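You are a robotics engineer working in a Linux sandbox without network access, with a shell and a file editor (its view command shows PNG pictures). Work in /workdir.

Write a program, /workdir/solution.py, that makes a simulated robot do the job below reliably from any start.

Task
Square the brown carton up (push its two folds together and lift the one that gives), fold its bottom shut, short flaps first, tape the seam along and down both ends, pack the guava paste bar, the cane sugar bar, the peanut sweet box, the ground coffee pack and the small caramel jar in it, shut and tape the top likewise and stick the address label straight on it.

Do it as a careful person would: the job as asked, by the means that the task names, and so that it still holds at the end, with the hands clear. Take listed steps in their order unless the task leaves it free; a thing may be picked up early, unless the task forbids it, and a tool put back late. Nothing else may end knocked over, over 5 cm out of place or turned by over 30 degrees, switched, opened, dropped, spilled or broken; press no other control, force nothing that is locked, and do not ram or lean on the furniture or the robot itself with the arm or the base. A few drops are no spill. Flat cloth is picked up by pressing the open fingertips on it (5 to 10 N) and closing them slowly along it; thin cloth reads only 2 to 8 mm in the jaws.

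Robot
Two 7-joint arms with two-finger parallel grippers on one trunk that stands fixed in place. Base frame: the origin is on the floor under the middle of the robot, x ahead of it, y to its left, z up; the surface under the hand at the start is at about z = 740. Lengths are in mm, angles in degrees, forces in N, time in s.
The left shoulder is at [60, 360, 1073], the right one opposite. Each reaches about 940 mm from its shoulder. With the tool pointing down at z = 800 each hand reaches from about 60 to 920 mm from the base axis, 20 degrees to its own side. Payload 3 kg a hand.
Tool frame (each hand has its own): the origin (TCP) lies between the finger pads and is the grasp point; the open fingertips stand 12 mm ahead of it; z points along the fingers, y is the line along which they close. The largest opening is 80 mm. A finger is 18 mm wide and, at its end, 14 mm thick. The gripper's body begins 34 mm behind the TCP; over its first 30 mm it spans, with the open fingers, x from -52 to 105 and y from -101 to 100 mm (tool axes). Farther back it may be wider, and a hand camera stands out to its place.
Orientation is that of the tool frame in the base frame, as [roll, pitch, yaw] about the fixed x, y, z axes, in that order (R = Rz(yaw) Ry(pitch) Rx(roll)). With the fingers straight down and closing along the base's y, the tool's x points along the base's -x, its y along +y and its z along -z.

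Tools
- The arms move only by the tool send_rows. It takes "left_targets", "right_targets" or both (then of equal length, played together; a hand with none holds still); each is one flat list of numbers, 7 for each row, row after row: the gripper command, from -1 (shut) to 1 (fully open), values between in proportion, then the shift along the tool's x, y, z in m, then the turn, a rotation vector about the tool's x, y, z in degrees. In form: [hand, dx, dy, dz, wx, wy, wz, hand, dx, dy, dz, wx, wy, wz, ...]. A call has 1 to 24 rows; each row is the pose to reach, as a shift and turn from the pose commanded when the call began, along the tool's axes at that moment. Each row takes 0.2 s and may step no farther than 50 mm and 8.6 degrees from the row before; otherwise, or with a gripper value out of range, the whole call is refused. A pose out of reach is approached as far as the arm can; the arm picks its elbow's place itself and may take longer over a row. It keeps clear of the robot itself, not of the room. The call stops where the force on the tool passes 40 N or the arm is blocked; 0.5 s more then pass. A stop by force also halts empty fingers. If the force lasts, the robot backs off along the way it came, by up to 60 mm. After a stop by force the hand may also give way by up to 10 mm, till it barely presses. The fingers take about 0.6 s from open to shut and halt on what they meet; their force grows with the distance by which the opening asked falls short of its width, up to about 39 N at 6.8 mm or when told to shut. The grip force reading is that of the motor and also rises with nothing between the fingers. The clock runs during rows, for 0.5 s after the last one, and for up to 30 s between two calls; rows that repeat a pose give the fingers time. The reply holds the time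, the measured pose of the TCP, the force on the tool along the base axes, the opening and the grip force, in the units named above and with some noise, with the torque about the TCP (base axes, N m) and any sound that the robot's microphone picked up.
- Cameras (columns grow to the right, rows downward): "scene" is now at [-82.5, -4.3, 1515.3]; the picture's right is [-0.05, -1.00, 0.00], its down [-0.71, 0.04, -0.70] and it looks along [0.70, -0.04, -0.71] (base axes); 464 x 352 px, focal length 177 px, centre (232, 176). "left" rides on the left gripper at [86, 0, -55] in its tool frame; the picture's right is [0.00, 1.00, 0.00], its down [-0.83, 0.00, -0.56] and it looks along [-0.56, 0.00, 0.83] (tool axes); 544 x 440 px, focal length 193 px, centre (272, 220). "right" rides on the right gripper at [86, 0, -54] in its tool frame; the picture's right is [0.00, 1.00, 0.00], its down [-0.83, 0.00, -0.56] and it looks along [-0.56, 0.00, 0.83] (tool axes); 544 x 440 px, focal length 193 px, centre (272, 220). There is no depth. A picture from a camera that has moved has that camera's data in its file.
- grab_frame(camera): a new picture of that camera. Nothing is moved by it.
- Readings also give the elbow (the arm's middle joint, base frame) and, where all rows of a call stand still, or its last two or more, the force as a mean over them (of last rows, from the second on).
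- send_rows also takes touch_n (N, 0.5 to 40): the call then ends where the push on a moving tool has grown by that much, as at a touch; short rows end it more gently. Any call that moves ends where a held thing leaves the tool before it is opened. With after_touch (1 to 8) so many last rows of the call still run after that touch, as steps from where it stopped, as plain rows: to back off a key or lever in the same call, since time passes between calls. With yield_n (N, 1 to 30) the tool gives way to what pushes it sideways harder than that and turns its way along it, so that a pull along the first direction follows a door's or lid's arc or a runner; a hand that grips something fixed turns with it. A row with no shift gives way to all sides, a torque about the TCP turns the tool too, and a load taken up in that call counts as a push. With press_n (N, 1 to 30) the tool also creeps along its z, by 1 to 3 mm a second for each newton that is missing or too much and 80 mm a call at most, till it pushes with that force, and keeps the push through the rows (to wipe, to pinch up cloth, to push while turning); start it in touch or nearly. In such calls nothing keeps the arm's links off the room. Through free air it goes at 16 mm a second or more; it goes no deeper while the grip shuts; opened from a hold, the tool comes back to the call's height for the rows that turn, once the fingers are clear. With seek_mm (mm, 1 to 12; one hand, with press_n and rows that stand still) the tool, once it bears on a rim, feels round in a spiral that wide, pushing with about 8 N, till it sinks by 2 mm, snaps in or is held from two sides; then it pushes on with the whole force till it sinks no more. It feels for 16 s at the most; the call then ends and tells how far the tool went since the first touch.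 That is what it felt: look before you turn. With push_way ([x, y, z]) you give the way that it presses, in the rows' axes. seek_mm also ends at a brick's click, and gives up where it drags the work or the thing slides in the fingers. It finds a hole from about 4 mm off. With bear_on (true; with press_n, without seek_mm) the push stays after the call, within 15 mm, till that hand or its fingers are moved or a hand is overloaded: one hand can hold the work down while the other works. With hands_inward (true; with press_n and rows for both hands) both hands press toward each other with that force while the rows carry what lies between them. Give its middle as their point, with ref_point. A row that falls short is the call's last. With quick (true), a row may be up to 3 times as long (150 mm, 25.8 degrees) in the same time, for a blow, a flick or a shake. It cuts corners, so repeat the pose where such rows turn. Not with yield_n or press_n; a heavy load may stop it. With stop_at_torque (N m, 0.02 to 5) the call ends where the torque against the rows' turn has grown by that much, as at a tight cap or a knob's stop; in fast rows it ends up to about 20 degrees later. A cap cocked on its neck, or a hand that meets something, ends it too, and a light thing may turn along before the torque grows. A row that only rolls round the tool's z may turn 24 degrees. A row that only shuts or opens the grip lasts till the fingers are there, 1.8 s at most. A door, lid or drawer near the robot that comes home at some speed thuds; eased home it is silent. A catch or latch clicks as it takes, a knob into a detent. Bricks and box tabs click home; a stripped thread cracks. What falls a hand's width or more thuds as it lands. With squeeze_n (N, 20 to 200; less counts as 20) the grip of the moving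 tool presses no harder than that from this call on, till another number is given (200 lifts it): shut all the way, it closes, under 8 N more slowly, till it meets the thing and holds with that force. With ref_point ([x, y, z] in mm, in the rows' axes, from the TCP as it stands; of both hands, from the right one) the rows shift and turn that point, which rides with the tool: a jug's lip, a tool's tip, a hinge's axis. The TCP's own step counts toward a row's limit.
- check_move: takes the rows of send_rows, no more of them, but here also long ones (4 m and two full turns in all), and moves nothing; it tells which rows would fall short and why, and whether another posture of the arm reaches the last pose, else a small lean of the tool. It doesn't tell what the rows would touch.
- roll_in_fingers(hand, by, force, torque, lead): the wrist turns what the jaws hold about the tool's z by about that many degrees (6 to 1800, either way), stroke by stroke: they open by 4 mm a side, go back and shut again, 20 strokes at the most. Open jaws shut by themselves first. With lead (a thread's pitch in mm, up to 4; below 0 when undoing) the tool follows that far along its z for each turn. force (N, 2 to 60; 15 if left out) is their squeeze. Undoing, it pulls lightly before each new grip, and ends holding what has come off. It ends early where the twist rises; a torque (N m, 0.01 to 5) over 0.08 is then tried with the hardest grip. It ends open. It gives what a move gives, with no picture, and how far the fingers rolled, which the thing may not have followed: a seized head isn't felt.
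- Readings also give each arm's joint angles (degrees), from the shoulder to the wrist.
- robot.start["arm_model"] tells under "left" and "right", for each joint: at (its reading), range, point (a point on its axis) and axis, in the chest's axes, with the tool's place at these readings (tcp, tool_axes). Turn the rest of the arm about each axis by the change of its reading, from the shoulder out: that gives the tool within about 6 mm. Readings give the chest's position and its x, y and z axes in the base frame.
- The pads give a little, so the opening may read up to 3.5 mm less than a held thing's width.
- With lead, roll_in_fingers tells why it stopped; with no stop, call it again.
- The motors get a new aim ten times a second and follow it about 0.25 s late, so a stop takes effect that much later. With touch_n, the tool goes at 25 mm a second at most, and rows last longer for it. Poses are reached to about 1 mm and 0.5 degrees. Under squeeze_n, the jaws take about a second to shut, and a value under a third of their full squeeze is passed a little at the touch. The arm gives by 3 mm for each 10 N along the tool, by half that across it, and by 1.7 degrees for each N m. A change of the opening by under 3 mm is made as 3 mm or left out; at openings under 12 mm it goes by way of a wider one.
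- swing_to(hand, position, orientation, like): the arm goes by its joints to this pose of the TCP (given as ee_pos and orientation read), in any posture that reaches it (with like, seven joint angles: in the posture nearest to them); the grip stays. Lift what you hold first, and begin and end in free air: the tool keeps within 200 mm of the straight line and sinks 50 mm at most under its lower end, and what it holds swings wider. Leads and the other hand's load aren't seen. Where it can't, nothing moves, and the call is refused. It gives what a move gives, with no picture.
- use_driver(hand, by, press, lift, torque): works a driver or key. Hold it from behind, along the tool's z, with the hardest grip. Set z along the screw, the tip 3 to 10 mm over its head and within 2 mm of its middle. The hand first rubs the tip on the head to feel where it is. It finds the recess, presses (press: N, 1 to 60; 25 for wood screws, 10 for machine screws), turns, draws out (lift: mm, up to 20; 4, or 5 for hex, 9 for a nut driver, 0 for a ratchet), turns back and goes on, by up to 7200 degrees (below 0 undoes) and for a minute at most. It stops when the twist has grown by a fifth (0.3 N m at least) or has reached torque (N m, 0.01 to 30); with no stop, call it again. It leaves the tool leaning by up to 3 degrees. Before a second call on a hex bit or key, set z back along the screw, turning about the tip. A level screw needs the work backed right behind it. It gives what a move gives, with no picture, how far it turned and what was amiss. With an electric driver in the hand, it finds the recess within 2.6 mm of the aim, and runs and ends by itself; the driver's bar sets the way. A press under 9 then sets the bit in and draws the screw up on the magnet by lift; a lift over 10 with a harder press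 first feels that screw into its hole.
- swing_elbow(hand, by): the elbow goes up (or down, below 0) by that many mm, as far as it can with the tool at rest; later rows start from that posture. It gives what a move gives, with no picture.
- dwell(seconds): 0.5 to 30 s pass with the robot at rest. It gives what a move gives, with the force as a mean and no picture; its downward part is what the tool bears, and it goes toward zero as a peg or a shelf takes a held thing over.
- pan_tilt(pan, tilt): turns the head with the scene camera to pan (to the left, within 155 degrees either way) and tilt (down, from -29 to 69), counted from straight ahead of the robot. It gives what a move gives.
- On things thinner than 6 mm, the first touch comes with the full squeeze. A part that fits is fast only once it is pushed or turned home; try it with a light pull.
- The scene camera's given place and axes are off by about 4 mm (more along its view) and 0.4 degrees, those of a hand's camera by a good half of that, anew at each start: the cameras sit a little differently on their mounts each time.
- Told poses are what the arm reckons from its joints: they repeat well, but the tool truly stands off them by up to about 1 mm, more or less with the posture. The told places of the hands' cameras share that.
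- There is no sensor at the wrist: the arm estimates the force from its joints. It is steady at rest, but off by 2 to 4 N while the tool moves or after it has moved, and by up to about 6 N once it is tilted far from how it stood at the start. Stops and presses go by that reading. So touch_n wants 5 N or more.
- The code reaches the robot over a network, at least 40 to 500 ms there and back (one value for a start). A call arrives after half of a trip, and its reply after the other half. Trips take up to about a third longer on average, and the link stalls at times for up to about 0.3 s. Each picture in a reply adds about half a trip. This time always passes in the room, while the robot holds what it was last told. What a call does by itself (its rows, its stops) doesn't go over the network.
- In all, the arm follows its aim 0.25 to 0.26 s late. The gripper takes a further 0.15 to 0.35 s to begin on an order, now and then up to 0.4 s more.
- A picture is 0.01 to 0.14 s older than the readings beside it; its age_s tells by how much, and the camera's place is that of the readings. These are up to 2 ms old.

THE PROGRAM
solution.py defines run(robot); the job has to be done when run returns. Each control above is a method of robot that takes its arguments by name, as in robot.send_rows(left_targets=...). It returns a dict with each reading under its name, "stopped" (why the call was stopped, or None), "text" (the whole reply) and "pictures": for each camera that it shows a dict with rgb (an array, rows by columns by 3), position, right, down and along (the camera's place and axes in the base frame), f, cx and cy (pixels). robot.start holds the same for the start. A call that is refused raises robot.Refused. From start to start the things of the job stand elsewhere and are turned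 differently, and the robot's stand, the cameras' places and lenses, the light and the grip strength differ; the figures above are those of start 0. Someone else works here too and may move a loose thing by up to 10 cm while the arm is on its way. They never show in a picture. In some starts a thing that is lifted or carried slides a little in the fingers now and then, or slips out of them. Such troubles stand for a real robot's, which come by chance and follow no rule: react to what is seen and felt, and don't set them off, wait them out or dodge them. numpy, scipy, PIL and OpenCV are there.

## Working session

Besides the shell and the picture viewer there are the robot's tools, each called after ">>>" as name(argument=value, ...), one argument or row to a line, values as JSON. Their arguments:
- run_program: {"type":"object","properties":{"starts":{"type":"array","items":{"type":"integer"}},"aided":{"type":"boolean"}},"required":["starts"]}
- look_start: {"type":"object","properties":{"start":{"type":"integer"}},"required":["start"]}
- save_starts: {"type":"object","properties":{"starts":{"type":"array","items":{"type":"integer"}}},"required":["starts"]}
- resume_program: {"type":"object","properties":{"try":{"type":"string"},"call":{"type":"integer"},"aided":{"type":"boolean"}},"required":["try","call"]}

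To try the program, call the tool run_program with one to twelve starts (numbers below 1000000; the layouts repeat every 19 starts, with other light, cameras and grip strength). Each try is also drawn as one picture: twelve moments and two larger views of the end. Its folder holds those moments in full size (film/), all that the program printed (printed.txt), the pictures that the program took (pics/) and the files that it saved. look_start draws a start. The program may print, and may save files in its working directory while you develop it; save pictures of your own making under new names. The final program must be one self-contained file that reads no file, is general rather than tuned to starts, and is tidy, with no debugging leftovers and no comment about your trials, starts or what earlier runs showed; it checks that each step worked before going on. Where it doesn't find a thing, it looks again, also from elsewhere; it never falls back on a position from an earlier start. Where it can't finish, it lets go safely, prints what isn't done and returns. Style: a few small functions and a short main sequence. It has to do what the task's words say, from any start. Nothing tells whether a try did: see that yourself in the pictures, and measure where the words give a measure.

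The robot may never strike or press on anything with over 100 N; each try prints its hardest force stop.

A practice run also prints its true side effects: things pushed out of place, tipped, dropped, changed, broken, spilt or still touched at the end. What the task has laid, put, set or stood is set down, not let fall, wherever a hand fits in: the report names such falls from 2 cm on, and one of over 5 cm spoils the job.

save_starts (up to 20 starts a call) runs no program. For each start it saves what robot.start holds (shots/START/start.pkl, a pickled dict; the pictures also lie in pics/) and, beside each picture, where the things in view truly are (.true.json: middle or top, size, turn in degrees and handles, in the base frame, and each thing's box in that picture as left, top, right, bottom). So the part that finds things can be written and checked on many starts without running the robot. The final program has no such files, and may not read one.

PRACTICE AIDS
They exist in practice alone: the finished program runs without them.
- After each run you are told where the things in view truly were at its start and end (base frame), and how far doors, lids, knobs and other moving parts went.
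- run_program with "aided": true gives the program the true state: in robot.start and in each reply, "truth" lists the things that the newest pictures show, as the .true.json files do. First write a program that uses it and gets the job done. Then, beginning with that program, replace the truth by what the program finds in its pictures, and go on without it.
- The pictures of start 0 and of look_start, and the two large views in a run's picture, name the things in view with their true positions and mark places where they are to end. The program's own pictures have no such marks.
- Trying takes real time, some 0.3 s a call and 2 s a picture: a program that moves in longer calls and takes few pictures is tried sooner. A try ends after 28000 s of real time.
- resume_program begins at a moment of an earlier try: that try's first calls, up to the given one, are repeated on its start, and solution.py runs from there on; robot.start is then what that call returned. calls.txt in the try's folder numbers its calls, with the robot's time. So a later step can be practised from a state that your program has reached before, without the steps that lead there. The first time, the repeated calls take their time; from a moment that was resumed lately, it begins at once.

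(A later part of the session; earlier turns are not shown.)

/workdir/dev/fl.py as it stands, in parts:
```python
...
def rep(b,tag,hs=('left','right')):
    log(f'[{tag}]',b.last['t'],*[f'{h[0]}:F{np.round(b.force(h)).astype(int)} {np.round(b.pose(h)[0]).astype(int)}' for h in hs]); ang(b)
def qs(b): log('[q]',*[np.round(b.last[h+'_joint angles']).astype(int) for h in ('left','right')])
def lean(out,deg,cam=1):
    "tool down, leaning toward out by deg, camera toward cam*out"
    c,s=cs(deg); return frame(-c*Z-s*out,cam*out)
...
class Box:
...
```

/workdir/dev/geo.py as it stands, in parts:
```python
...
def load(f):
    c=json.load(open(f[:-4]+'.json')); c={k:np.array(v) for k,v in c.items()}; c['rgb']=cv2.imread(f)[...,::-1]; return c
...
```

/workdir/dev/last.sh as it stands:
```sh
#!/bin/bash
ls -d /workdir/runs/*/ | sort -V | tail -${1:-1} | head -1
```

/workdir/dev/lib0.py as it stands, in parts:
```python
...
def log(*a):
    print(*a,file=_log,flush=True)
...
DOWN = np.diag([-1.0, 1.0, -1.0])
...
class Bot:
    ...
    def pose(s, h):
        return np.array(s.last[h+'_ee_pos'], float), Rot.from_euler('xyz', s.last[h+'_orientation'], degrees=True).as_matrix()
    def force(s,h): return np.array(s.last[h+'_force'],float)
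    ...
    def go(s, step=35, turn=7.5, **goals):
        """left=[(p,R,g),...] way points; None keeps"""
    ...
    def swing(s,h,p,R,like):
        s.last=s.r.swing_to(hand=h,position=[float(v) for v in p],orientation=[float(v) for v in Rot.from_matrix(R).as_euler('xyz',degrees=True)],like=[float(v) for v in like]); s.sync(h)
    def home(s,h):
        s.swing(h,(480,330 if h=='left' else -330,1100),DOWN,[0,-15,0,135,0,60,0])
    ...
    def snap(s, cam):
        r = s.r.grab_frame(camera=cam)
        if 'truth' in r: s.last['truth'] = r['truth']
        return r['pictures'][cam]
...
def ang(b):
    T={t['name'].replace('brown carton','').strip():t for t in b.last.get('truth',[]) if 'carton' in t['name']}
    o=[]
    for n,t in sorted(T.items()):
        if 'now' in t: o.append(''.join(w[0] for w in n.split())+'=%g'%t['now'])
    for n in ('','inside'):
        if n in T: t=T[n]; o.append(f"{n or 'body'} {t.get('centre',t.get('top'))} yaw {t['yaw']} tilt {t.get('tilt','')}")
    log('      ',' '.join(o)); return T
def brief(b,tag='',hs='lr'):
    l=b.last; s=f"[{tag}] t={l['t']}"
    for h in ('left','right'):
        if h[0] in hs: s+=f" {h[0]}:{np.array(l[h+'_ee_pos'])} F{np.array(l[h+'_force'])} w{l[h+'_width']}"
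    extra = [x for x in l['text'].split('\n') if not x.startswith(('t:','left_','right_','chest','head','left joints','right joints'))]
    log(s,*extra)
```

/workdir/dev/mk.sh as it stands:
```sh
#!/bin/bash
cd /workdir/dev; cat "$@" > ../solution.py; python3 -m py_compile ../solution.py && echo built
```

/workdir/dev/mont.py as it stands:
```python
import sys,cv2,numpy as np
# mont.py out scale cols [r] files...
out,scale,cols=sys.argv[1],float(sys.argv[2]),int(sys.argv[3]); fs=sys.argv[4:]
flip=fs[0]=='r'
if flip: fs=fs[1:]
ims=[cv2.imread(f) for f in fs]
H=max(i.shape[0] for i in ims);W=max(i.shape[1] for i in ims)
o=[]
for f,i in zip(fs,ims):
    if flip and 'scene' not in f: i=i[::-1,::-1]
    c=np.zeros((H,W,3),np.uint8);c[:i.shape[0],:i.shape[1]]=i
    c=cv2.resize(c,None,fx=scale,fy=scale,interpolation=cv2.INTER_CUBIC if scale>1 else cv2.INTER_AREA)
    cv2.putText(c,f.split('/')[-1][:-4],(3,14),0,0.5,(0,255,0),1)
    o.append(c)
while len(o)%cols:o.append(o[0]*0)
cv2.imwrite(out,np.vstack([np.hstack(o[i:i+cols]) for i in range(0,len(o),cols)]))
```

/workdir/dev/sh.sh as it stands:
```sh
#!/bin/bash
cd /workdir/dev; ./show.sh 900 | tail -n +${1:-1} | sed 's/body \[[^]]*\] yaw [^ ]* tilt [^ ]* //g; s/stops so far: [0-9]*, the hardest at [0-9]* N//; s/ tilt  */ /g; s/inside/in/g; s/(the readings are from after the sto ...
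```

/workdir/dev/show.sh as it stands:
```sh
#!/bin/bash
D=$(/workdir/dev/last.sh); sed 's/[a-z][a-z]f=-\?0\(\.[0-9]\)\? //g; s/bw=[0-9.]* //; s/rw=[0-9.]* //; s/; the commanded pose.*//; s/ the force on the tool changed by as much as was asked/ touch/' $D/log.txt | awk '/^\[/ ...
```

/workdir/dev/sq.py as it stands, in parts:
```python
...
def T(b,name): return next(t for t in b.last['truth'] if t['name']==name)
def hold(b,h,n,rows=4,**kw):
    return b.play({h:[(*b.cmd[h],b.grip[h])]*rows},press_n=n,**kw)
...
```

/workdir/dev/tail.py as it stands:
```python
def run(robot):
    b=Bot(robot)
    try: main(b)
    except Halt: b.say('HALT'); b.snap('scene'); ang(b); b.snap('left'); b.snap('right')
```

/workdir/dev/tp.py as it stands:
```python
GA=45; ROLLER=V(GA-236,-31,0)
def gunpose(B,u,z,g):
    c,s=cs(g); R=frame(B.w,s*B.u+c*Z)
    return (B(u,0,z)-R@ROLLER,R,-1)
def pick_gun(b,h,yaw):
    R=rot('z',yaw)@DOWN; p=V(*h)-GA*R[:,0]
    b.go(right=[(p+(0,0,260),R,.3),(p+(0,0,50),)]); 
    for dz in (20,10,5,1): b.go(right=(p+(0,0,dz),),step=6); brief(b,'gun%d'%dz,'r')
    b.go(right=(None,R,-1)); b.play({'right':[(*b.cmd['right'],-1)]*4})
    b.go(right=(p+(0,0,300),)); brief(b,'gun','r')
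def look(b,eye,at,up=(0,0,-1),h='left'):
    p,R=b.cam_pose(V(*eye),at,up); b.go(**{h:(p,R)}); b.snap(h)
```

```bash
cd /workdir/dev
python3 - <<'E'
s=open('tp.py').read()
s=s.replace("    for dz in (20,10,5,1): b.go(right=(p+(0,0,dz),),step=6); brief(b,'gun%d'%dz,'r')\n","    b.go(right=(p+(0,0,13),),step=8); b.snap('right'); b.go(right=(p+(0,0,7),),step=4); brief(b,'gun','r')\n")
open('tp.py','w').write(s)
E
cat > e9.py <<'E'
def main(b):
    B=Box((624.5,-26,927),-16)
    b.go(right=(B(0,-250,200),RR),left=(B(0,220,200),)); b.home('right'); b.home('left')
    pick_gun(b,(631,-337,769),0)
    b.swing('right',(760,-330,1120),gunpose(B,145,-55,25)[1],[-61,47,65,97,57,59,88]); qs(b)
    Rh=lean(-B.u,10)
    b.go(left=[(B(-70,120,170),Rh,1),(B(-70,0,120),),(B(-70,0,75),)]); b.go(left=(B(-70,0,19),),step=8); rep(b,'h1')
    hold(b,'left',15,8,bear_on=True,push_way=list(Rh.T@-Z)); rep(b,'hold'); qs(b)
    p,R,_=gunpose(B,170,-55,25)
    b.go(right=[(p-150*B.w+40*Z,R),(p,R),gunpose(B,150,-55,25)]); rep(b,'near wall'); qs(b); b.snap('scene')
    b.go(right=gunpose(B,125,-55,25),touch_n=5,step=3); rep(b,'touch'); log(B.R.T@(b.pose('right')[0]+b.pose('right')[1]@ROLLER-B.c))
    b.snap('right')
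E
./mk.sh lib0.py sq.py fl.py tp.py e9.py tail.py
```

```text
built
```

>>> resume_program(
  try="runs/037_start17",
  call=65,
  aided=true,
)

```text
start 17: the program ran to its end; ended at 193 s after 18 calls; force stops 0; side effects: sweets carton back bottom is still touched; sweets carton front bottom is still touched; yard tape gun is still touched; picture: runs/038_start17/film.png
truly, at the start (base frame, mm): guava paste bar middle [888.0, 256.0, 756.0], turned 135.0 degrees; brown carton inside top [665.0, 75.0, 828.0], turned -90.0 degrees; cane sugar bar middle [648.0, 271.0, 754.0], turned -12.0 degrees; peanut sweet box middle [821.0, 438.0, 757.0], turned -116.0 degrees; ground coffee pack middle [712.0, 410.0, 759.0], turned -14.0 degrees; small caramel jar middle [658.0, 490.0, 770.0], turned -168.0 degrees; address label middle [695.0, -485.0, 815.0], turned -90.0 degrees; brown carton back wall middle [710.0, -95.0, 752.0], turned to 178.0 degrees (shut 90.0, open 0.0); brown carton back bottom flap middle [616.0, -95.0, 752.0], turned to 0.0 degrees (shut 90.0, open 0.0); brown carton back top flap middle [804.0, -95.0, 752.0], turned to 0.0 degrees (shut 90.0, open 0.0); brown carton left bottom flap middle [620.0, 110.0, 749.0], turned to 0.0 degrees (shut 90.0, open 0.0); red tape gun middle [724.0, -316.0, 769.0], turned 2.0 degrees; brown carton front bottom flap middle [616.0, 75.0, 742.0], turned to 0.0 degrees (shut 90.0, open 0.0); brown carton left wall middle [710.0, 110.0, 749.0], turned to 2.0 degrees (shut 90.0, open 0.0); brown carton front top flap middle [804.0, 75.0, 742.0], turned to 0.0 degrees (shut 90.0, open 0.0)
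truly, at the end (base frame, mm): guava paste bar middle [888.0, 256.0, 756.0], turned 135.0 degrees; brown carton inside top [627.0, -26.0, 921.0], turned 164.0 degrees; cane sugar bar middle [648.0, 271.0, 754.0], turned -12.0 degrees; peanut sweet box middle [821.0, 438.0, 757.0], turned -116.0 degrees; ground coffee pack middle [712.0, 410.0, 759.0], turned -14.0 degrees; small caramel jar middle [658.0, 490.0, 770.0], turned -168.0 degrees; address label middle [695.0, -485.0, 815.0], turned -90.0 degrees; brown carton right bottom flap middle [547.0, -5.0, 923.0], turned to 89.7 degrees (shut 90.0, open 0.0); red tape gun middle [861.0, -64.0, 989.0], turned 118.0 degrees; brown carton back bottom flap middle [609.0, -66.0, 927.0], turned to 90.0 degrees (shut 90.0, open 0.0); brown carton right wall middle [506.0, 8.0, 876.0], turned to 87.7 degrees (shut 90.0, open 0.0); brown carton front bottom flap middle [638.0, 16.0, 927.0], turned to 90.0 degrees (shut 90.0, open 0.0); brown carton back wall middle [597.0, -108.0, 876.0], turned to 92.3 degrees (shut 90.0, open 0.0); brown carton left bottom flap middle [700.0, -44.0, 923.0], turned to 89.7 degrees (shut 90.0, open 0.0); brown carton right top flap middle [506.0, 8.0, 786.0], turned to -0.0 degrees (shut 90.0, open 0.0); brown carton back top flap middle [597.0, -107.0, 783.0], turned to 1.0 degrees (shut 90.0, open 0.0)
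truly, parts that move: brown carton back wall turns from 90 (shut) to 0 (open) degrees: 178 at the start, 45 to 178 on the way, 92.3 at the end; brown carton back bottom flap turns from 90 (shut) to 0 (open) degrees: 0 at the start, -97.5 to 90.2 on the way, 90 at the end; brown carton back top flap turns from 90 (shut) to 0 (open) degrees: 0 at the start, 0 to 1 on the way, 1 at the end; brown carton left bottom flap turns from 90 (shut) to 0 (open) degrees: 0 at the start, 0 to 123.9 on the way, 89.7 at the end; brown carton front bottom flap turns from 90 (shut) to 0 (open) degrees: 0 at the start, -96.3 to 90 on the way, 90 at the end; brown carton left wall turns from 90 (shut) to 0 (open) degrees: 2 at the start, 2 to 135 on the way, 87.9 at the end; brown carton front top flap turns from 90 (shut) to 0 (open) degrees: 0 at the start, 0 to 2.6 on the way, 1.1 at the end; brown carton left top flap turns from 90 (shut) to 0 (open) degrees: 0 at the start, 0 to 0 on the way, 0 at the end
```

```bash
cd /workdir/dev; ./sh.sh 1 220; D=$(./last.sh); tail -4 $D/calls.txt; python3 mont.py /tmp/m.png 1 2 $D/pics/*right.png $D/film/11*
```

```text
[gun] t=168.3 r:[ 676.3 -338.1 779.2] F[-0.9 1.2 7.4] w50.2
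[gun] t=174.0 r:[ 675.7 -337.6 1067.8] F[ 0.9 1.8 -5.3] w21.9
[q] [ 2 -23 2 138 0 65 3] [-60 47 63 96 58 62 87]
[h1] 183.8 l:F[ 1 0 12] [558 -7 951] r:F[-2 0 -5] [ 760 -330 1120] | bbf=79.4 fbf=80 lbf=89.5 rbf=89.5 in [627.0, -26.0, 921.0] yaw 164.0 
[hold] 186.2 l:F[ 1 0 13] [558 -7 947] r:F[-2 0 -5] [ 760 -330 1120] | bbf=84.6 fbf=85.1 lbf=89.6 rbf=89.6 in [627.0, -26.0, 921.0] yaw 164.0 
[q] [ 21 18 17 118 -14 36 31] [-60 47 63 96 58 62 88]
[near wall] 189.2 l:F[-2 2 14] [559 -7 943] r:F[ 0 0 -5] [ 872 -97 1031] | bbf=89.6 fbf=89.8 lbf=89.7 rbf=89.7 in [627.0, -25.0, 921.0] yaw 164.0 
[q] [ 21 18 16 118 -15 36 32] [-20 69 55 63 54 47 90]
!! ["stopped in row 8 (right hand): touch
[touch] 192.1 l:F[-1 2 14] [558 -8 942] r:F[ 1 -1 -4] [ 854 -92 1032] | bbf=90 btf=1 fbf=90 lbf=89.7 rbf=89.7 in [627.0, -26.0, 921.0] yaw 164.0 
[131.6 0.6 -56.3]
80 189.2 s send_rows
81 189.4 s grab_frame
82 192.1 s send_rows
83 192.3 s grab_frame
```

View /tmp/m.png

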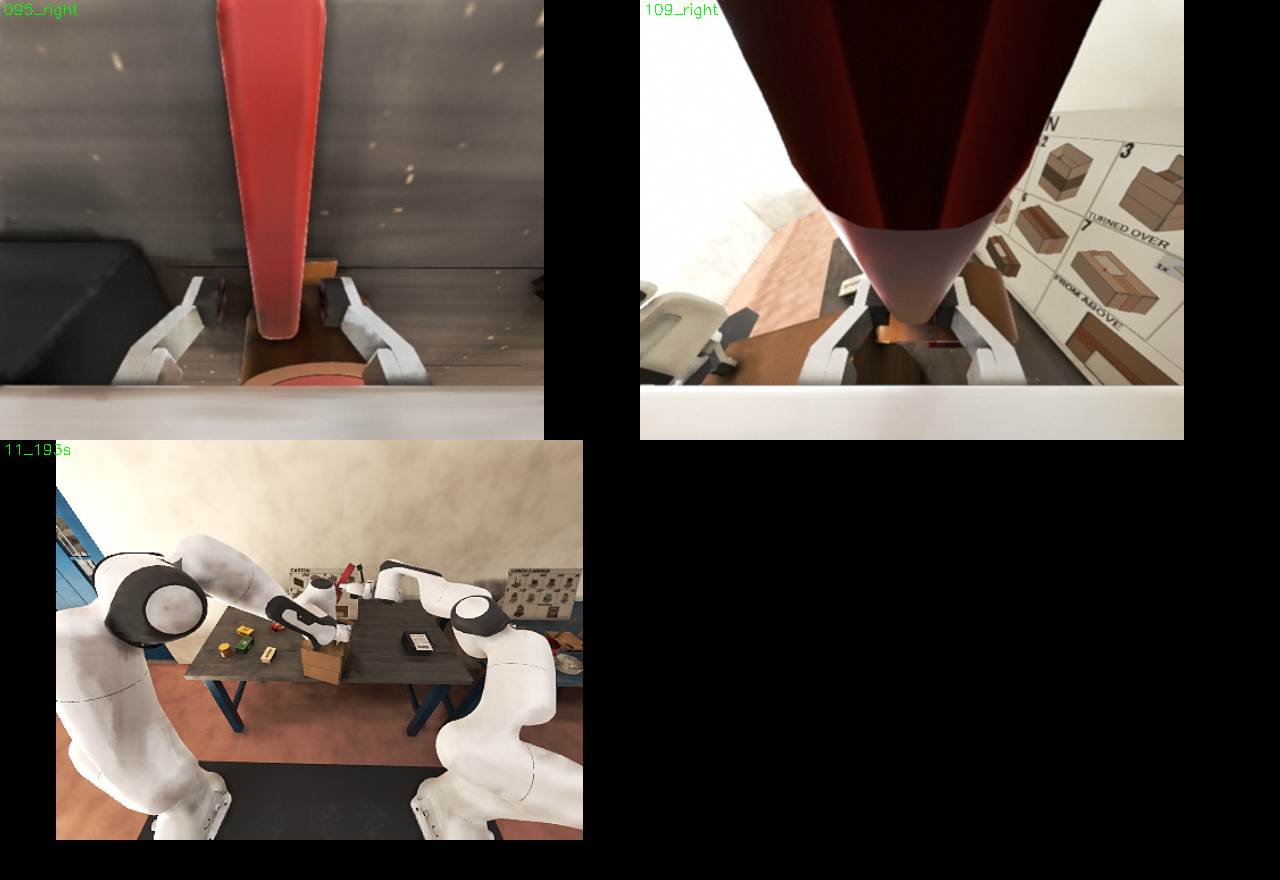

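```bash
cd /workdir/dev
cat >> tp.py <<'E'
def rl(b,B,tag):
    p,R=b.pose('right'); log(f'[{tag}]',b.last['t'],'roller',B.R.T@(p+R@ROLLER-B.c),'F',B.R.T@b.force('right'),'T',np.round(B.R.T@b.last['right_wrist_torque'],2),'L',B.R.T@b.force('left'),b.last['right_width'],[x for x in b.last['text'].split('\n') if 'ound' in x or 'hear' in x]); ang(b)
def roll(b,B,ws,tag,step=8,**kw):
    b.go(right=[gunpose(B,*w) for w in ws],step=step,**kw); rl(b,B,tag)
E
cat > e9.py <<'E'
def main(b):
    B=Box((624.5,-26,927),-16); Rh=b.cmd['left'][1]
    hold(b,'left',24,10,bear_on=True,push_way=list(Rh.T@-Z)); rl(b,B,'hold')
    roll(b,B,[(122,-56,25)]*5,'press')
    roll(b,B,[(122,-30,25)],'up')
    roll(b,B,[(122,-4,25)],'up')
    roll(b,B,[(121,3,22),(118,7,18),(112,8,15)],'corner',4)
    roll(b,B,[(90,8,10)],'top')
    roll(b,B,[(60,8,5)],'top')
    b.go(left=[(B(-70,0,90),),(B(-70,140,130),)]); rl(b,B,'left off')
    look(b,B(110,170,110),B(100,0,0))
    b.snap('scene')
E
./mk.sh lib0.py sq.py fl.py tp.py e9.py tail.py
```

```text
built
```

>>> resume_program(
  try="runs/038_start17",
  call=83,
  aided=true,
)

```text
start 17: the program ran to its end; ended at 217 s after 11 calls; force stops 0; side effects: yard tape gun is still touched; picture: runs/039_start17/film.png
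truly, at the start (base frame, mm): guava paste bar middle [888.0, 256.0, 756.0], turned 135.0 degrees; brown carton inside top [665.0, 75.0, 828.0], turned -90.0 degrees; cane sugar bar middle [648.0, 271.0, 754.0], turned -12.0 degrees; peanut sweet box middle [821.0, 438.0, 757.0], turned -116.0 degrees; ground coffee pack middle [712.0, 410.0, 759.0], turned -14.0 degrees; small caramel jar middle [658.0, 490.0, 770.0], turned -168.0 degrees; address label middle [695.0, -485.0, 815.0], turned -90.0 degrees; brown carton back wall middle [710.0, -95.0, 752.0], turned to 178.0 degrees (shut 90.0, open 0.0); brown carton back bottom flap middle [616.0, -95.0, 752.0], turned to 0.0 degrees (shut 90.0, open 0.0); brown carton back top flap middle [804.0, -95.0, 752.0], turned to 0.0 degrees (shut 90.0, open 0.0); brown carton left bottom flap middle [620.0, 110.0, 749.0], turned to 0.0 degrees (shut 90.0, open 0.0); red tape gun middle [724.0, -316.0, 769.0], turned 2.0 degrees; brown carton front bottom flap middle [616.0, 75.0, 742.0], turned to 0.0 degrees (shut 90.0, open 0.0); brown carton left wall middle [710.0, 110.0, 749.0], turned to 2.0 degrees (shut 90.0, open 0.0); brown carton front top flap middle [804.0, 75.0, 742.0], turned to 0.0 degrees (shut 90.0, open 0.0)
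truly, at the end (base frame, mm): brown carton middle [665.0, 6.0, 876.0], turned 150.0 degrees; guava paste bar middle [888.0, 256.0, 756.0], turned 135.0 degrees; cane sugar bar middle [648.0, 271.0, 754.0], turned -12.0 degrees; peanut sweet box middle [821.0, 438.0, 757.0], turned -116.0 degrees; ground coffee pack middle [712.0, 410.0, 759.0], turned -14.0 degrees; small caramel jar middle [658.0, 490.0, 770.0], turned -168.0 degrees; address label middle [695.0, -485.0, 815.0], turned -90.0 degrees; red tape gun middle [747.0, -35.0, 1069.0], turned 95.0 degrees; brown carton front bottom flap middle [648.0, -23.0, 954.0], turned to 50.7 degrees (shut 90.0, open 0.0); brown carton left bottom flap middle [688.0, -105.0, 924.0], turned to 88.8 degrees (shut 90.0, open 0.0); brown carton left wall middle [725.0, -128.0, 876.0], turned to 87.8 degrees (shut 90.0, open 0.0); brown carton front top flap middle [665.0, 6.0, 783.0], turned to -0.1 degrees (shut 90.0, open 0.0); brown carton back bottom flap middle [590.0, -113.0, 955.0], turned to 50.2 degrees (shut 90.0, open 0.0); brown carton right bottom flap middle [550.0, -30.0, 924.0], turned to 88.8 degrees (shut 90.0, open 0.0); brown carton left top flap middle [725.0, -128.0, 787.0], turned to 0.0 degrees (shut 90.0, open 0.0); brown carton right wall middle [513.0, -8.0, 876.0], turned to 87.8 degrees (shut 90.0, open 0.0)
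truly, parts that move: brown carton back wall turns from 90 (shut) to 0 (open) degrees: 178 at the start, 92.1 to 178 on the way, 92.2 at the end; brown carton back bottom flap turns from 90 (shut) to 0 (open) degrees: 0 at the start, 0 to 90.3 on the way, 50.2 at the end; brown carton back top flap turns from 90 (shut) to 0 (open) degrees: 0 at the start, 0 to 0.6 on the way, 0.6 at the end; brown carton left bottom flap turns from 90 (shut) to 0 (open) degrees: 0 at the start, 0 to 90 on the way, 88.8 at the end; brown carton front bottom flap turns from 90 (shut) to 0 (open) degrees: 0 at the start, 0 to 90.3 on the way, 50.7 at the end; brown carton left wall turns from 90 (shut) to 0 (open) degrees: 2 at the start, 2 to 87.9 on the way, 87.8 at the end; brown carton front top flap turns from 90 (shut) to 0 (open) degrees: 0 at the start, -0.1 to 1.1 on the way, -0.1 at the end; brown carton right bottom flap turns from 90 (shut) to 0 (open) degrees: 88.8 at the start, 88.8 to 90 on the way, 88.8 at the end
```

```bash
cd /workdir/dev; ./sh.sh 1 220; D=$(./last.sh); tail -2 $D/calls.txt; python3 mont.py /tmp/m.png 1.2 2 $D/pics/*left.png $D/film/11*
```

```text
[hold] 196.3 roller [130.2 1.6 -54.9] F [ 3.1 -0.2 -4.5] T [-0.2 -0.5 0.1] L [-5.2 1.5 23.7] 21.9 [] | bbf=90.3 fbf=90.3 lbf=90 rbf=90 in [627.0, -25.0, 921.0] yaw 165.0 
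[press] 198.1 roller [123.2 0.2 -56. ] F [ 4.8 0. -3.7] T [-0.2 -1. -0.2] L [-5.3 1.6 24.1] 22.7 [] | bbf=90.3 fbf=90.3 lbf=90 rbf=90 in [627.0, -25.0, 921.0] yaw 165.0 
[up] 199.6 roller [122.7 0.3 -29.3] F [ 2.6 -0.6 -5.3] T [-0.1 -0.8 -0. ] L [-5.3 1.3 23.9] 23.0 [] | bbf=90.3 fbf=90.3 lbf=90 rbf=90 in [627.0, -25.0, 921.0] yaw 165.0 
[up] 201.9 roller [120.2 -1.4 -2. ] F [ 0. 0.2 -3.8] T [-0.4 -0.2 0.1] L [-4.9 1.1 23.8] 21.9 [] | bbf=90.3 fbf=90.3 lbf=90 rbf=90 in [627.0, -25.0, 921.0] yaw 165.0 
[corner] 205.5 roller [110.8 -1.2 9.7] F [-0.9 -0.1 -4.4] T [-0.1 -0.1 0. ] L [-4.8 0.6 24. ] 21.9 [] | bbf=90.3 fbf=90.3 lbf=90 rbf=90 in [627.0, -26.0, 921.0] yaw 165.0 
[top] 207.2 roller [88.8 -1.2 9.5] F [ 0.6 -0.4 -5. ] T [-0.2 0. 0.2] L [-4.1 0.9 23.2] 21.9 [] | bbf=90.3 fbf=90.3 lbf=90 rbf=90 in [627.0, -26.0, 921.0] yaw 165.0 
[top] 209.4 roller [59.3 -1.3 9.5] F [-0.9 -1. -5. ] T [-0.1 -0.3 0.2] L [-4.3 0.6 23.5] 21.9 [] | bbf=90.3 fbf=90.3 lbf=90 rbf=90 in [627.0, -26.0, 921.0] yaw 165.0 
[left off] 211.7 roller [59.4 0.6 9.6] F [ 0.2 0.6 -3.4] T [-0.1 -0. 0.1] L [-0.4 1.1 1. ] 21.9 [] | bbf=50.4 fbf=58 lbf=89 lw=87.8 rbf=88.8 in [626.0, -26.0, 921.0] yaw 164.0 
93 216.2 s grab_frame
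94 216.6 s grab_frame
```

View /tmp/m.png

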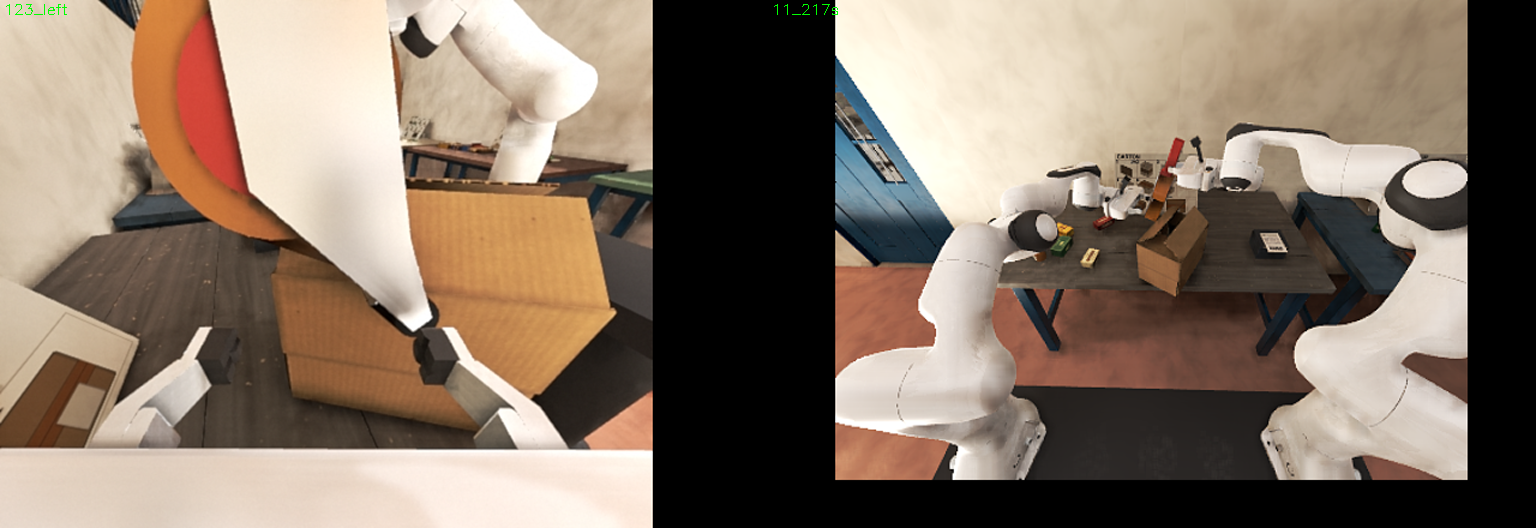

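```bash
cd /workdir/dev
for d in ../runs/00[1-9]* ../runs/01[0-3]*; do echo $d $(ls $d/pics | grep -v json | grep -v scene | tr '\n' ' '); done; cat t2.py; cat ../runs/012*/log.txt | cut -c1-200 | head -30
```

```text
../runs/002_start1 000_left.png 000_right.png
../runs/003_start0 000_left.png 000_right.png 004_right.png 006_right.png 009_right.png 011_right.png 015_right.png 017_right.png 020_right.png 023_right.png
../runs/004_start0 000_left.png 000_right.png 004_right.png 009_left.png 011_left.png 014_left.png 016_left.png 019_left.png 020_right.png
../runs/005_start0 000_left.png 000_right.png
../runs/006_start0 000_left.png 000_right.png 006_left.png 007_right.png
../runs/007_start17 000_left.png 000_right.png 023_right.png
../runs/008_start17
../runs/009_start17
../runs/010_start17 000_left.png 000_right.png 005_left.png 009_left.png 011_left.png
../runs/011_start17 000_left.png 000_right.png
../runs/012_start17 000_left.png 000_right.png 008_right.png 010_left.png 014_left.png 017_left.png 020_left.png 022_left.png 024_left.png 027_left.png 029_left.png 031_left.png 034_left.png 036_left.png
../runs/013_start17 011_left.png 013_left.png 015_left.png 018_left.png 020_left.png 024_left.png 026_left.png 028_left.png 031_left.png 033_left.png 037_left.png 039_left.png 041_left.png 044_left.png 046_left.png
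def run(robot):
    b=Bot(robot)
    y=110; g=28
    b.go(right=gunpose((720,y,860),g))
    look(b,(680,370,930),(680,y,770))
    b.go(right=gunpose((720,y,775),g)); brief(b,'above','r')
    b.go(right=gunpose((720,y,750),g),touch_n=6,step=4); brief(b,'touch','r'); b.snap('left')
    z=(b.pose('right')[0]+b.pose('right')[1]@ROLLER)[2]; log(z)
    b.go(right=gunpose((720,y,z-5),g)); brief(b,'press','r')
    for x in (700,660,600):
        b.go(right=gunpose((x,y,z-5),g),step=10); brief(b,'roll','r'); log(b.last['right_wrist_torque']); b.snap('left')
    b.go(right=gunpose((600,y,z+60),g),step=10); brief(b,'lift','r'); b.snap('left'); ang(b)
{'name': 'red tape gun', 'centre': [724.0, -316.0, 769.0], 'size': [307.0, 125.0, 58.0], 'yaw': 2.0, 'tilt': 0, 'foot_top_z': [740.0, 798.0], 'handles': [[631.0, -337.0, 769.0]]}
[gun] t=9.0 r:[ 682.2 -336.9 1018.7] F[ 0.   1.  -4.4] w21.9 stops so far: 1, the hardest at 40 N
[above] t=19.6 r:[832.  -95.4 960.5] F[-0.1 -0.7 -4.4] w21.9 stops so far: 2, the hardest at 40 N
[touch] t=21.6 r:[831.2 -95.6 946.1] F[-0.5  0.  -1.8] w21.9 stops so far: 2, the hardest at 40 N stopped in row 6 (right hand): the force on the tool changed by as much as was asked; the commanded po
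760.3077705927606
[press] t=22.9 r:[831.9 -95.  946.1] F[-0.7 -1.2  3.5] w21.9 stops so far: 2, the hardest at 40 N
[roll] t=24.3 r:[802.1 -94.4 946.4] F[ 1.1 -0.5  7.2] w21.9 stops so far: 2, the hardest at 40 N
[-0.12, -0.11, 0.16]
[roll] t=26.4 r:[752.1 -94.7 946.5] F[ 1.5 -1.5  7.4] w21.9 stops so far: 2, the hardest at 40 N
[-0.32, 0.06, 0.34]
[roll] t=28.5 r:[702.6 -94.2 946.4] F[1.3 0.3 8.4] w21.9 stops so far: 2, the hardest at 40 N
[-0.27, 0.05, 0.09]
      {'name': 'guava paste bar', 'centre': [888.0, 256.0, 756.0], 'size': [95.0, 48.0, 32.0], 'yaw': 135.0, 'tilt': 0, 'foot_top_z': [740.0, 772.0]}
      {'name': 'brown carton inside', 'top': [665.0, 72.0, 833.0], 'size': [228.0, 158.0], 'yaw': -90.0}
      {'name': 'cane sugar bar', 'centre': [648.0, 271.0, 754.0], 'size': [85.0, 50.0, 28.0], 'yaw': -12.0, 'tilt': 0, 'foot_top_z': [740.0, 768.0]}
      {'name': 'peanut sweet box', 'centre': [821.0, 438.0, 757.0], 'size': [90.0, 45.0, 34.0], 'yaw': -116.0, 'tilt': 0, 'foot_top_z': [740.0, 774.0]}
      {'name': 'ground coffee pack', 'centre': [713.0, 411.0, 759.0], 'size': [95.0, 52.0, 38.0], 'yaw': -14.0, 'tilt': 0, 'foot_top_z': [740.0, 778.0]}
      {'name': 'small caramel jar', 'centre': [658.0, 490.0, 770.0], 'size': [52.0, 52.0, 60.0], 'yaw': -168.0, 'tilt': 0, 'foot_top_z': [740.0, 800.0]}
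      {'name': 'address label', 'centre': [695.0, -485.0, 815.0], 'size': [76.0, 114.0, 0.0], 'yaw': -90.0, 'tilt': 0, 'foot_top_z': [814.0, 816.0]}
      {'name': 'red tape gun', 'centre': [719.0, -82.0, 905.0], 'size': [307.0, 125.0, 58.0], 'yaw': 97.0, 'tilt': 93, 'foot_top_z': [750.0, 1061.0], 'handles': [[703.0, -87.0, 999.0]]}
      {'name': 'brown carton left wall', 'centre': [710.0, 110.0, 754.0], 'axis': [-1.0, 0.0, 0.0], 'pivot': [710.0, 25.0, 752.0], 'now': 2.0}
      {'name': 'brown carton left top flap', 'centre': [800.0, 110.0, 754.0], 'handles': [[835.0, 110.0, 754.0]], 'axis': [0.0, 1.0, 0.0], 'pivot': [757.0, 110.0, 754.0], 'now': 0.0}
      {'name': 'brown carton left bottom flap', 'centre': [620.0, 110.0, 754.0], 'handles': [[585.0, 82.0, 754.0]], 'axis': [0.0, -1.0, 0.0], 'pivot': [663.0, 110.0, 754.0], 'now': 0.0}
      {'name': 'brown carton front top flap', 'centre': [804.0, 75.0, 746.0], 'handles': [[839.0, 75.0, 746.0]], 'axis': [0.0, -1.0, -0.03], 'pivot': [761.0, 75.0, 746.0], 'now': 0.0}
      {'name': 'brown carton front bottom flap', 'centre': [616.0, 75.0, 746.0], 'handles': [[581.0, 114.0, 747.0]], 'axis': [0.0, 1.0, 0.03], 'pivot': [659.0, 75.0, 746.0], 'now': -0.0}
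      {'name': 'brown carton back wall', 'centre': [710.0, -95.0, 750.0], 'axis': [-1.0, 0.0, 0.0], 'pivot': [710.0, -215.0, 744.0], 'now': 178.0}
      {'name': 'brown carton back bottom flap', 'centre': [616.0, -95.0, 750.0], 'handles': [[581.0, -134.0, 748.0]], 'axis': [0.0, -1.0, -0.03], 'pivot': [659.0, -95.0, 750.0], 'now': 0.0}
      {'name': 'brown carton back top flap', 'centre': [804.0, -95.0, 750.0], 'handles': [[839.0, -95.0, 749.0]], 'axis': [0.0, 1.0, 0.03], 'pivot': [761.0, -95.0, 750.0], 'now': 0.3}
[tilt15] t=30.5 r:[748.2 -94.8 930. ] F[-1.6 -0.5  3.8] w21.9 stops so far: 2, the hardest at 40 N
[-0.34, 0.52, 0.24]
```

```bash
cd /workdir/dev; D=../runs/013_start17/pics; python3 - <<'E'
import cv2,numpy as np
from geo import *
D='../runs/013_start17/pics/'
o=[]
for f in ('011','013','020','026'):
    c=load(D+f+'_left.png'); print(f,c['position'])
    o.append(c['rgb'][...,::-1])
c=load('../runs/003_start0/pics/006_right.png')
cv2.imwrite('/tmp/m.png',np.vstack([np.hstack(o[:2]),np.hstack(o[2:])]))
for f in ('004','006','009','011','015','017','020','023'):
    c=load('../runs/003_start0/pics/'+f+'_right.png'); print(f,c['position'],c['along'])
E
```

```text
011 [ 621.4  115.1 1019.9]
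013 [622.1 106.1 990.9]
020 [ 620.5  139.8 1018.1]
026 [622.2 104.9 985.1]
004 [ 750.    54.2 1003.3] [ 0.9258 -0.0013 -0.3781]
006 [ 750.    54.1 1003.3] [ 0.9258 -0.0012 -0.3782]
009 [ 750.5   54.  1001.9] [ 9.262e-01 -4.000e-04 -3.771e-01]
011 [759.2  47.3 997.3] [ 9.380e-01 -5.000e-04 -3.467e-01]
015 [ 685.2 -304.7 1090.7] [ 6.960e-02 -9.000e-04 -9.976e-01]
017 [ 686.1 -305.6 1089.9] [ 0.0667 -0.001  -0.9978]
020 [ 599.5 -316.   899.8] [ 0.6748 -0.0011 -0.738 ]
023 [ 739.3 -170.6  900.2] [-6.000e-04 -7.459e-01 -6.661e-01]
```

View /tmp/m.png

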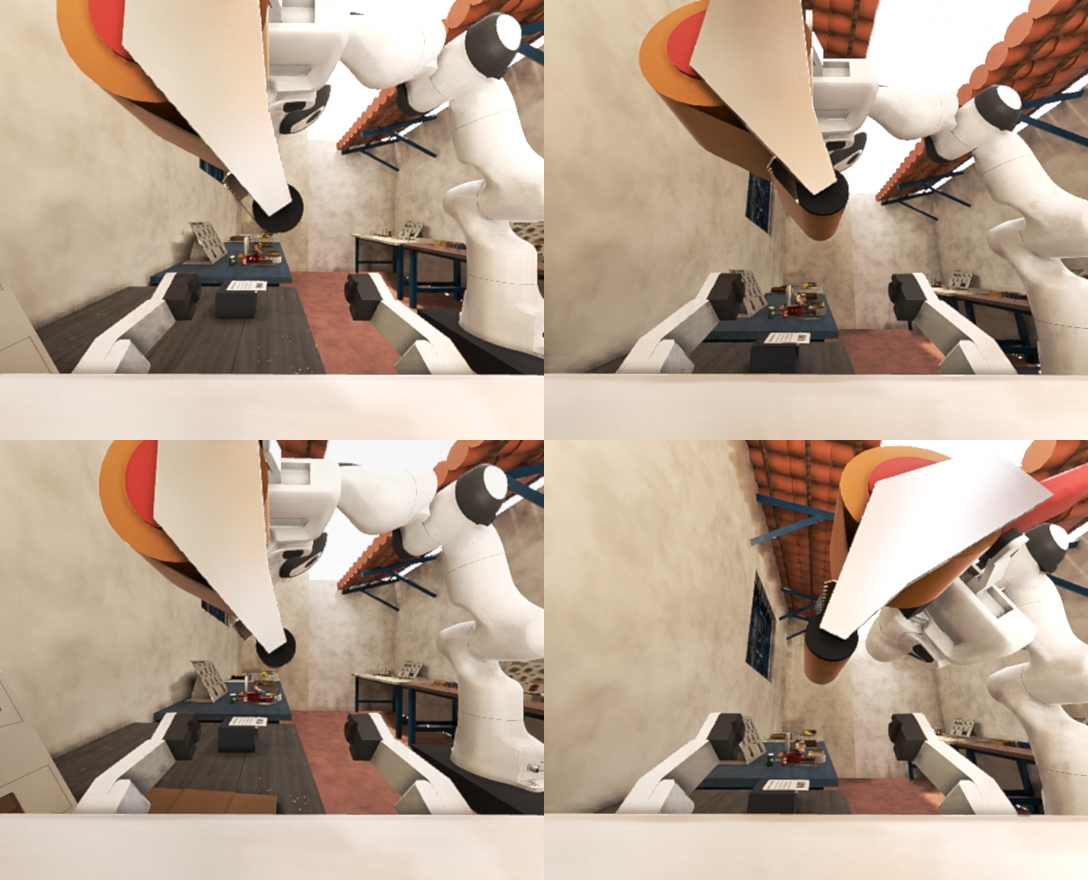

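```bash
cd /workdir/dev; cat > e9.py <<'E'
def main(b):
    B=Box((620,-68,927),-30)
    b.go(left=(b.cmd['left'][0]+(0,120,60),))
    b.go(right=(b.cmd['right'][0]+(0,0,90),)); rl(b,B,'lift')
    b.go(right=((720,-330,1200),)); rl(b,B,'away')
    b.swing('right',(676,-337,1068),DOWN,[0,0,0,120,0,60,0])
    b.go(right=((676,-337,790),)); b.go(right=(None,None,.3)); b.go(right=((676,-337,1068),))
    b.go(right=((676,-300,1100),RR))
    look(b,B(215,-50,130),B(110,0,-30),-B.u-Z*0,'right')
E
sed -i 's/,-B.u-Z\*0,/,B.u*-1+Z*.0,/' e9.py; ./mk.sh lib0.py sq.py fl.py tp.py e9.py tail.py
```

```text
built
```

>>> resume_program(
  try="runs/039_start17",
  call=94,
  aided=true,
)

```text
start 17: the program ran to its end; ended at 239 s after 10 calls; force stops 0; side effects: none; picture: runs/040_start17/film.png
truly, at the start (base frame, mm): guava paste bar middle [888.0, 256.0, 756.0], turned 135.0 degrees; brown carton inside top [665.0, 75.0, 828.0], turned -90.0 degrees; cane sugar bar middle [648.0, 271.0, 754.0], turned -12.0 degrees; peanut sweet box middle [821.0, 438.0, 757.0], turned -116.0 degrees; ground coffee pack middle [712.0, 410.0, 759.0], turned -14.0 degrees; small caramel jar middle [658.0, 490.0, 770.0], turned -168.0 degrees; address label middle [695.0, -485.0, 815.0], turned -90.0 degrees; brown carton back wall middle [710.0, -95.0, 752.0], turned to 178.0 degrees (shut 90.0, open 0.0); brown carton back bottom flap middle [616.0, -95.0, 752.0], turned to 0.0 degrees (shut 90.0, open 0.0); brown carton back top flap middle [804.0, -95.0, 752.0], turned to 0.0 degrees (shut 90.0, open 0.0); brown carton left bottom flap middle [620.0, 110.0, 749.0], turned to 0.0 degrees (shut 90.0, open 0.0); red tape gun middle [724.0, -316.0,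 769.0], turned 2.0 degrees; brown carton front bottom flap middle [616.0, 75.0, 742.0], turned to 0.0 degrees (shut 90.0, open 0.0); brown carton left wall middle [710.0, 110.0, 749.0], turned to 2.0 degrees (shut 90.0, open 0.0); brown carton front top flap middle [804.0, 75.0, 742.0], turned to 0.0 degrees (shut 90.0, open 0.0)
truly, at the end (base frame, mm): brown carton middle [309.0, 285.0, 1.0], turned -89.0 degrees; guava paste bar middle [888.0, 256.0, 756.0], turned 135.0 degrees; cane sugar bar middle [648.0, 271.0, 754.0], turned -12.0 degrees; peanut sweet box middle [821.0, 438.0, 757.0], turned -116.0 degrees; ground coffee pack middle [712.0, 410.0, 759.0], turned -14.0 degrees; small caramel jar middle [658.0, 490.0, 770.0], turned -168.0 degrees; address label middle [695.0, -485.0, 815.0], turned -90.0 degrees; red tape gun middle [736.0, -323.0, 769.0], turned 2.0 degrees; label feeder middle [721.0, -485.0, 777.0], turned -90.0 degrees; leaflet middle [1069.0, 0.0, 873.0], turned -90.0 degrees
truly, parts that move: brown carton back wall turns from 90 (shut) to 0 (open) degrees: 178 at the start, 92.2 to 178 on the way, 92.2 at the end; brown carton back bottom flap turns from 90 (shut) to 0 (open) degrees: 0 at the start, 0 to 90.3 on the way, 50.4 at the end; brown carton back top flap turns from 90 (shut) to 0 (open) degrees: 0 at the start, 0 to 0 on the way, 0 at the end; brown carton left bottom flap turns from 90 (shut) to 0 (open) degrees: 0 at the start, 0 to 90 on the way, 89.4 at the end; brown carton front bottom flap turns from 90 (shut) to 0 (open) degrees: 0 at the start, 0 to 90.3 on the way, 75.1 at the end; brown carton left wall turns from 90 (shut) to 0 (open) degrees: 2 at the start, 2 to 87.8 on the way, 87.8 at the end; brown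 carton front top flap turns from 90 (shut) to 0 (open) degrees: 0 at the start, 0 to 0 on the way, 0 at the end; brown carton right bottom flap turns from 90 (shut) to 0 (open) degrees: 89.7 at the start, 88.9 to 90 on the way, 88.9 at the end
```

```bash
cd /workdir/dev; ./sh.sh 1 220; D=$(./last.sh); python3 mont.py /tmp/m.png 1.2 2 $D/pics/*right.png $D/film/11*
```

```text
[lift] 220.3 roller [40.1 52.6 99.7] F [-1.9 -2.1 -3.5] T [-0.2 -0.3 -0. ] L [-0.6 1.3 -1.5] 21.9 [] | body [309.0, 285.0, 1.0] yaw -89.0 0
[away] 222.7 roller [ 168.1 -190.5 86.9] F [-2.2 0.1 -3.3] T [-0.3 -0.1 -0. ] L [-0.1 1.2 -1.2] 21.9 [] | body [309.0, 285.0, 1.0] yaw -89.0 0
```

View /tmp/m.png

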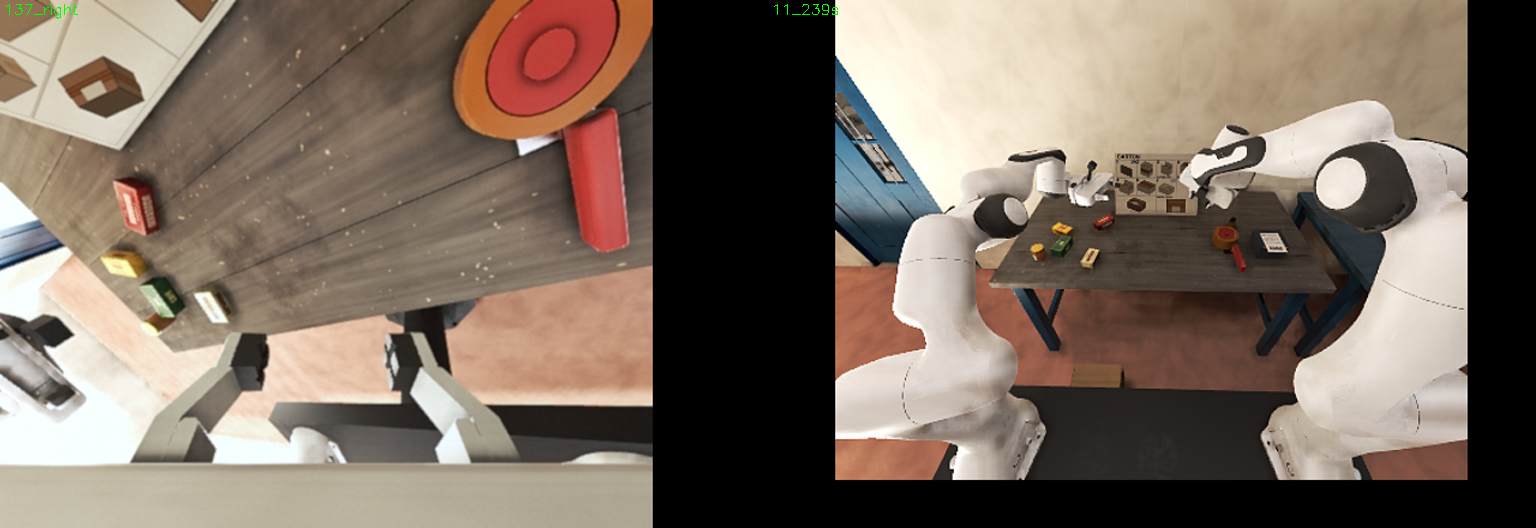

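```bash
cd /workdir/dev; D=$(./last.sh); ls $D/film; python3 - <<E
import cv2,glob,numpy as np
fs=sorted(glob.glob('$D/film/*'))[:6]
o=[cv2.resize(cv2.imread(f)[100:330,200:460],None,fx=1.8,fy=1.8,interpolation=cv2.INTER_CUBIC) for f in fs]
cv2.imwrite('/tmp/m.png',np.vstack([np.hstack(o[:3]),np.hstack(o[3:])]))
E
```

```text
00_193s.png
01_193s.png
02_206s.png
03_206s.png
04_206s.png
05_217s.png
06_217s.png
07_229s.png
08_229s.png
09_229s.png
10_239s.png
11_239s.png
```

View /tmp/m.png

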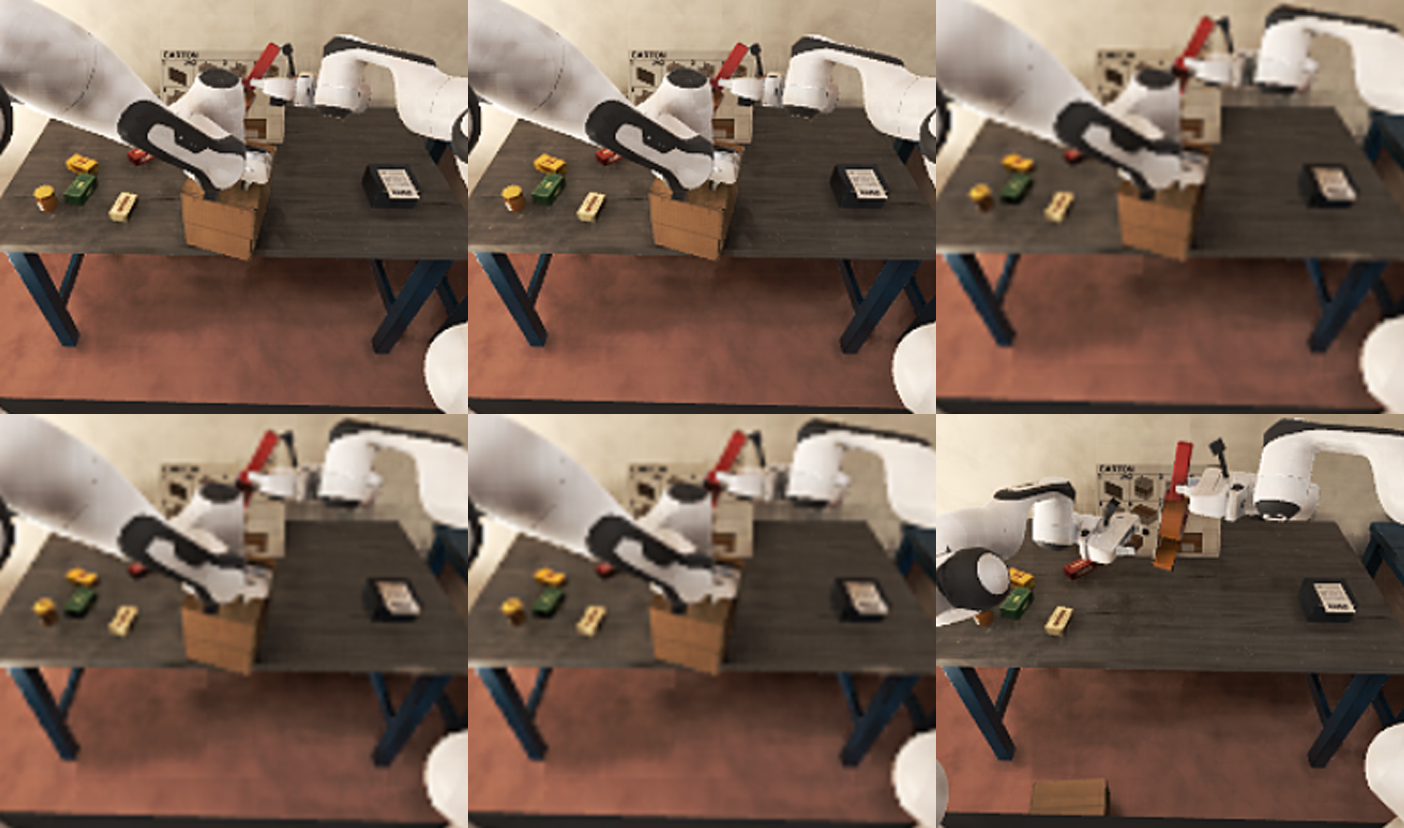

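```bash
cd /workdir/dev
cat >> tp.py <<'E'
def proll(b,B,ws,n,way,tag,step=8):
    "rows relative: keeps the offset that press_n has built up"
    w0=gunpose(B,*ws[0]); d=b.cmd['right'][0]-w0[0]; d=way*(d@way)
    b.go(right=[(gunpose(B,*w)[0]+d,)+gunpose(B,*w)[1:] for w in ws],step=step,press_n=n,push_way=list(b.cmd['right'][1].T@way)); rl(b,B,tag)
E
cat > e9.py <<'E'
def main(b):
    B=Box((624.5,-26,927),-16); Rh=b.cmd['left'][1]
    hold(b,'left',24,10,bear_on=True,push_way=list(Rh.T@-Z)); rl(b,B,'hold')
    roll(b,B,[(120,-56,25)]*5,'press')
    roll(b,B,[(120,-30,25)],'up')
    roll(b,B,[(120,-8,25)],'up')
    roll(b,B,[(120,-2,22),(117,3,18),(110,4,15)],'corner',4)
    proll(b,B,[(110,4,15)]*8,15,-Z,'top')
    proll(b,B,[(110,4,15),(85,4,10)],15,-Z,'top',4)
    proll(b,B,[(85,4,10),(50,4,5)],15,-Z,'top',4)
    b.go(left=(B(-70,0,40),),step=4); rl(b,B,'left up')
    b.go(left=[(B(-70,0,90),),(B(-70,140,130),)]); rl(b,B,'left off')
    look(b,B(130,190,110),B(100,0,0))
    b.snap('scene')
E
./mk.sh lib0.py sq.py fl.py tp.py e9.py tail.py
```

```text
built
```

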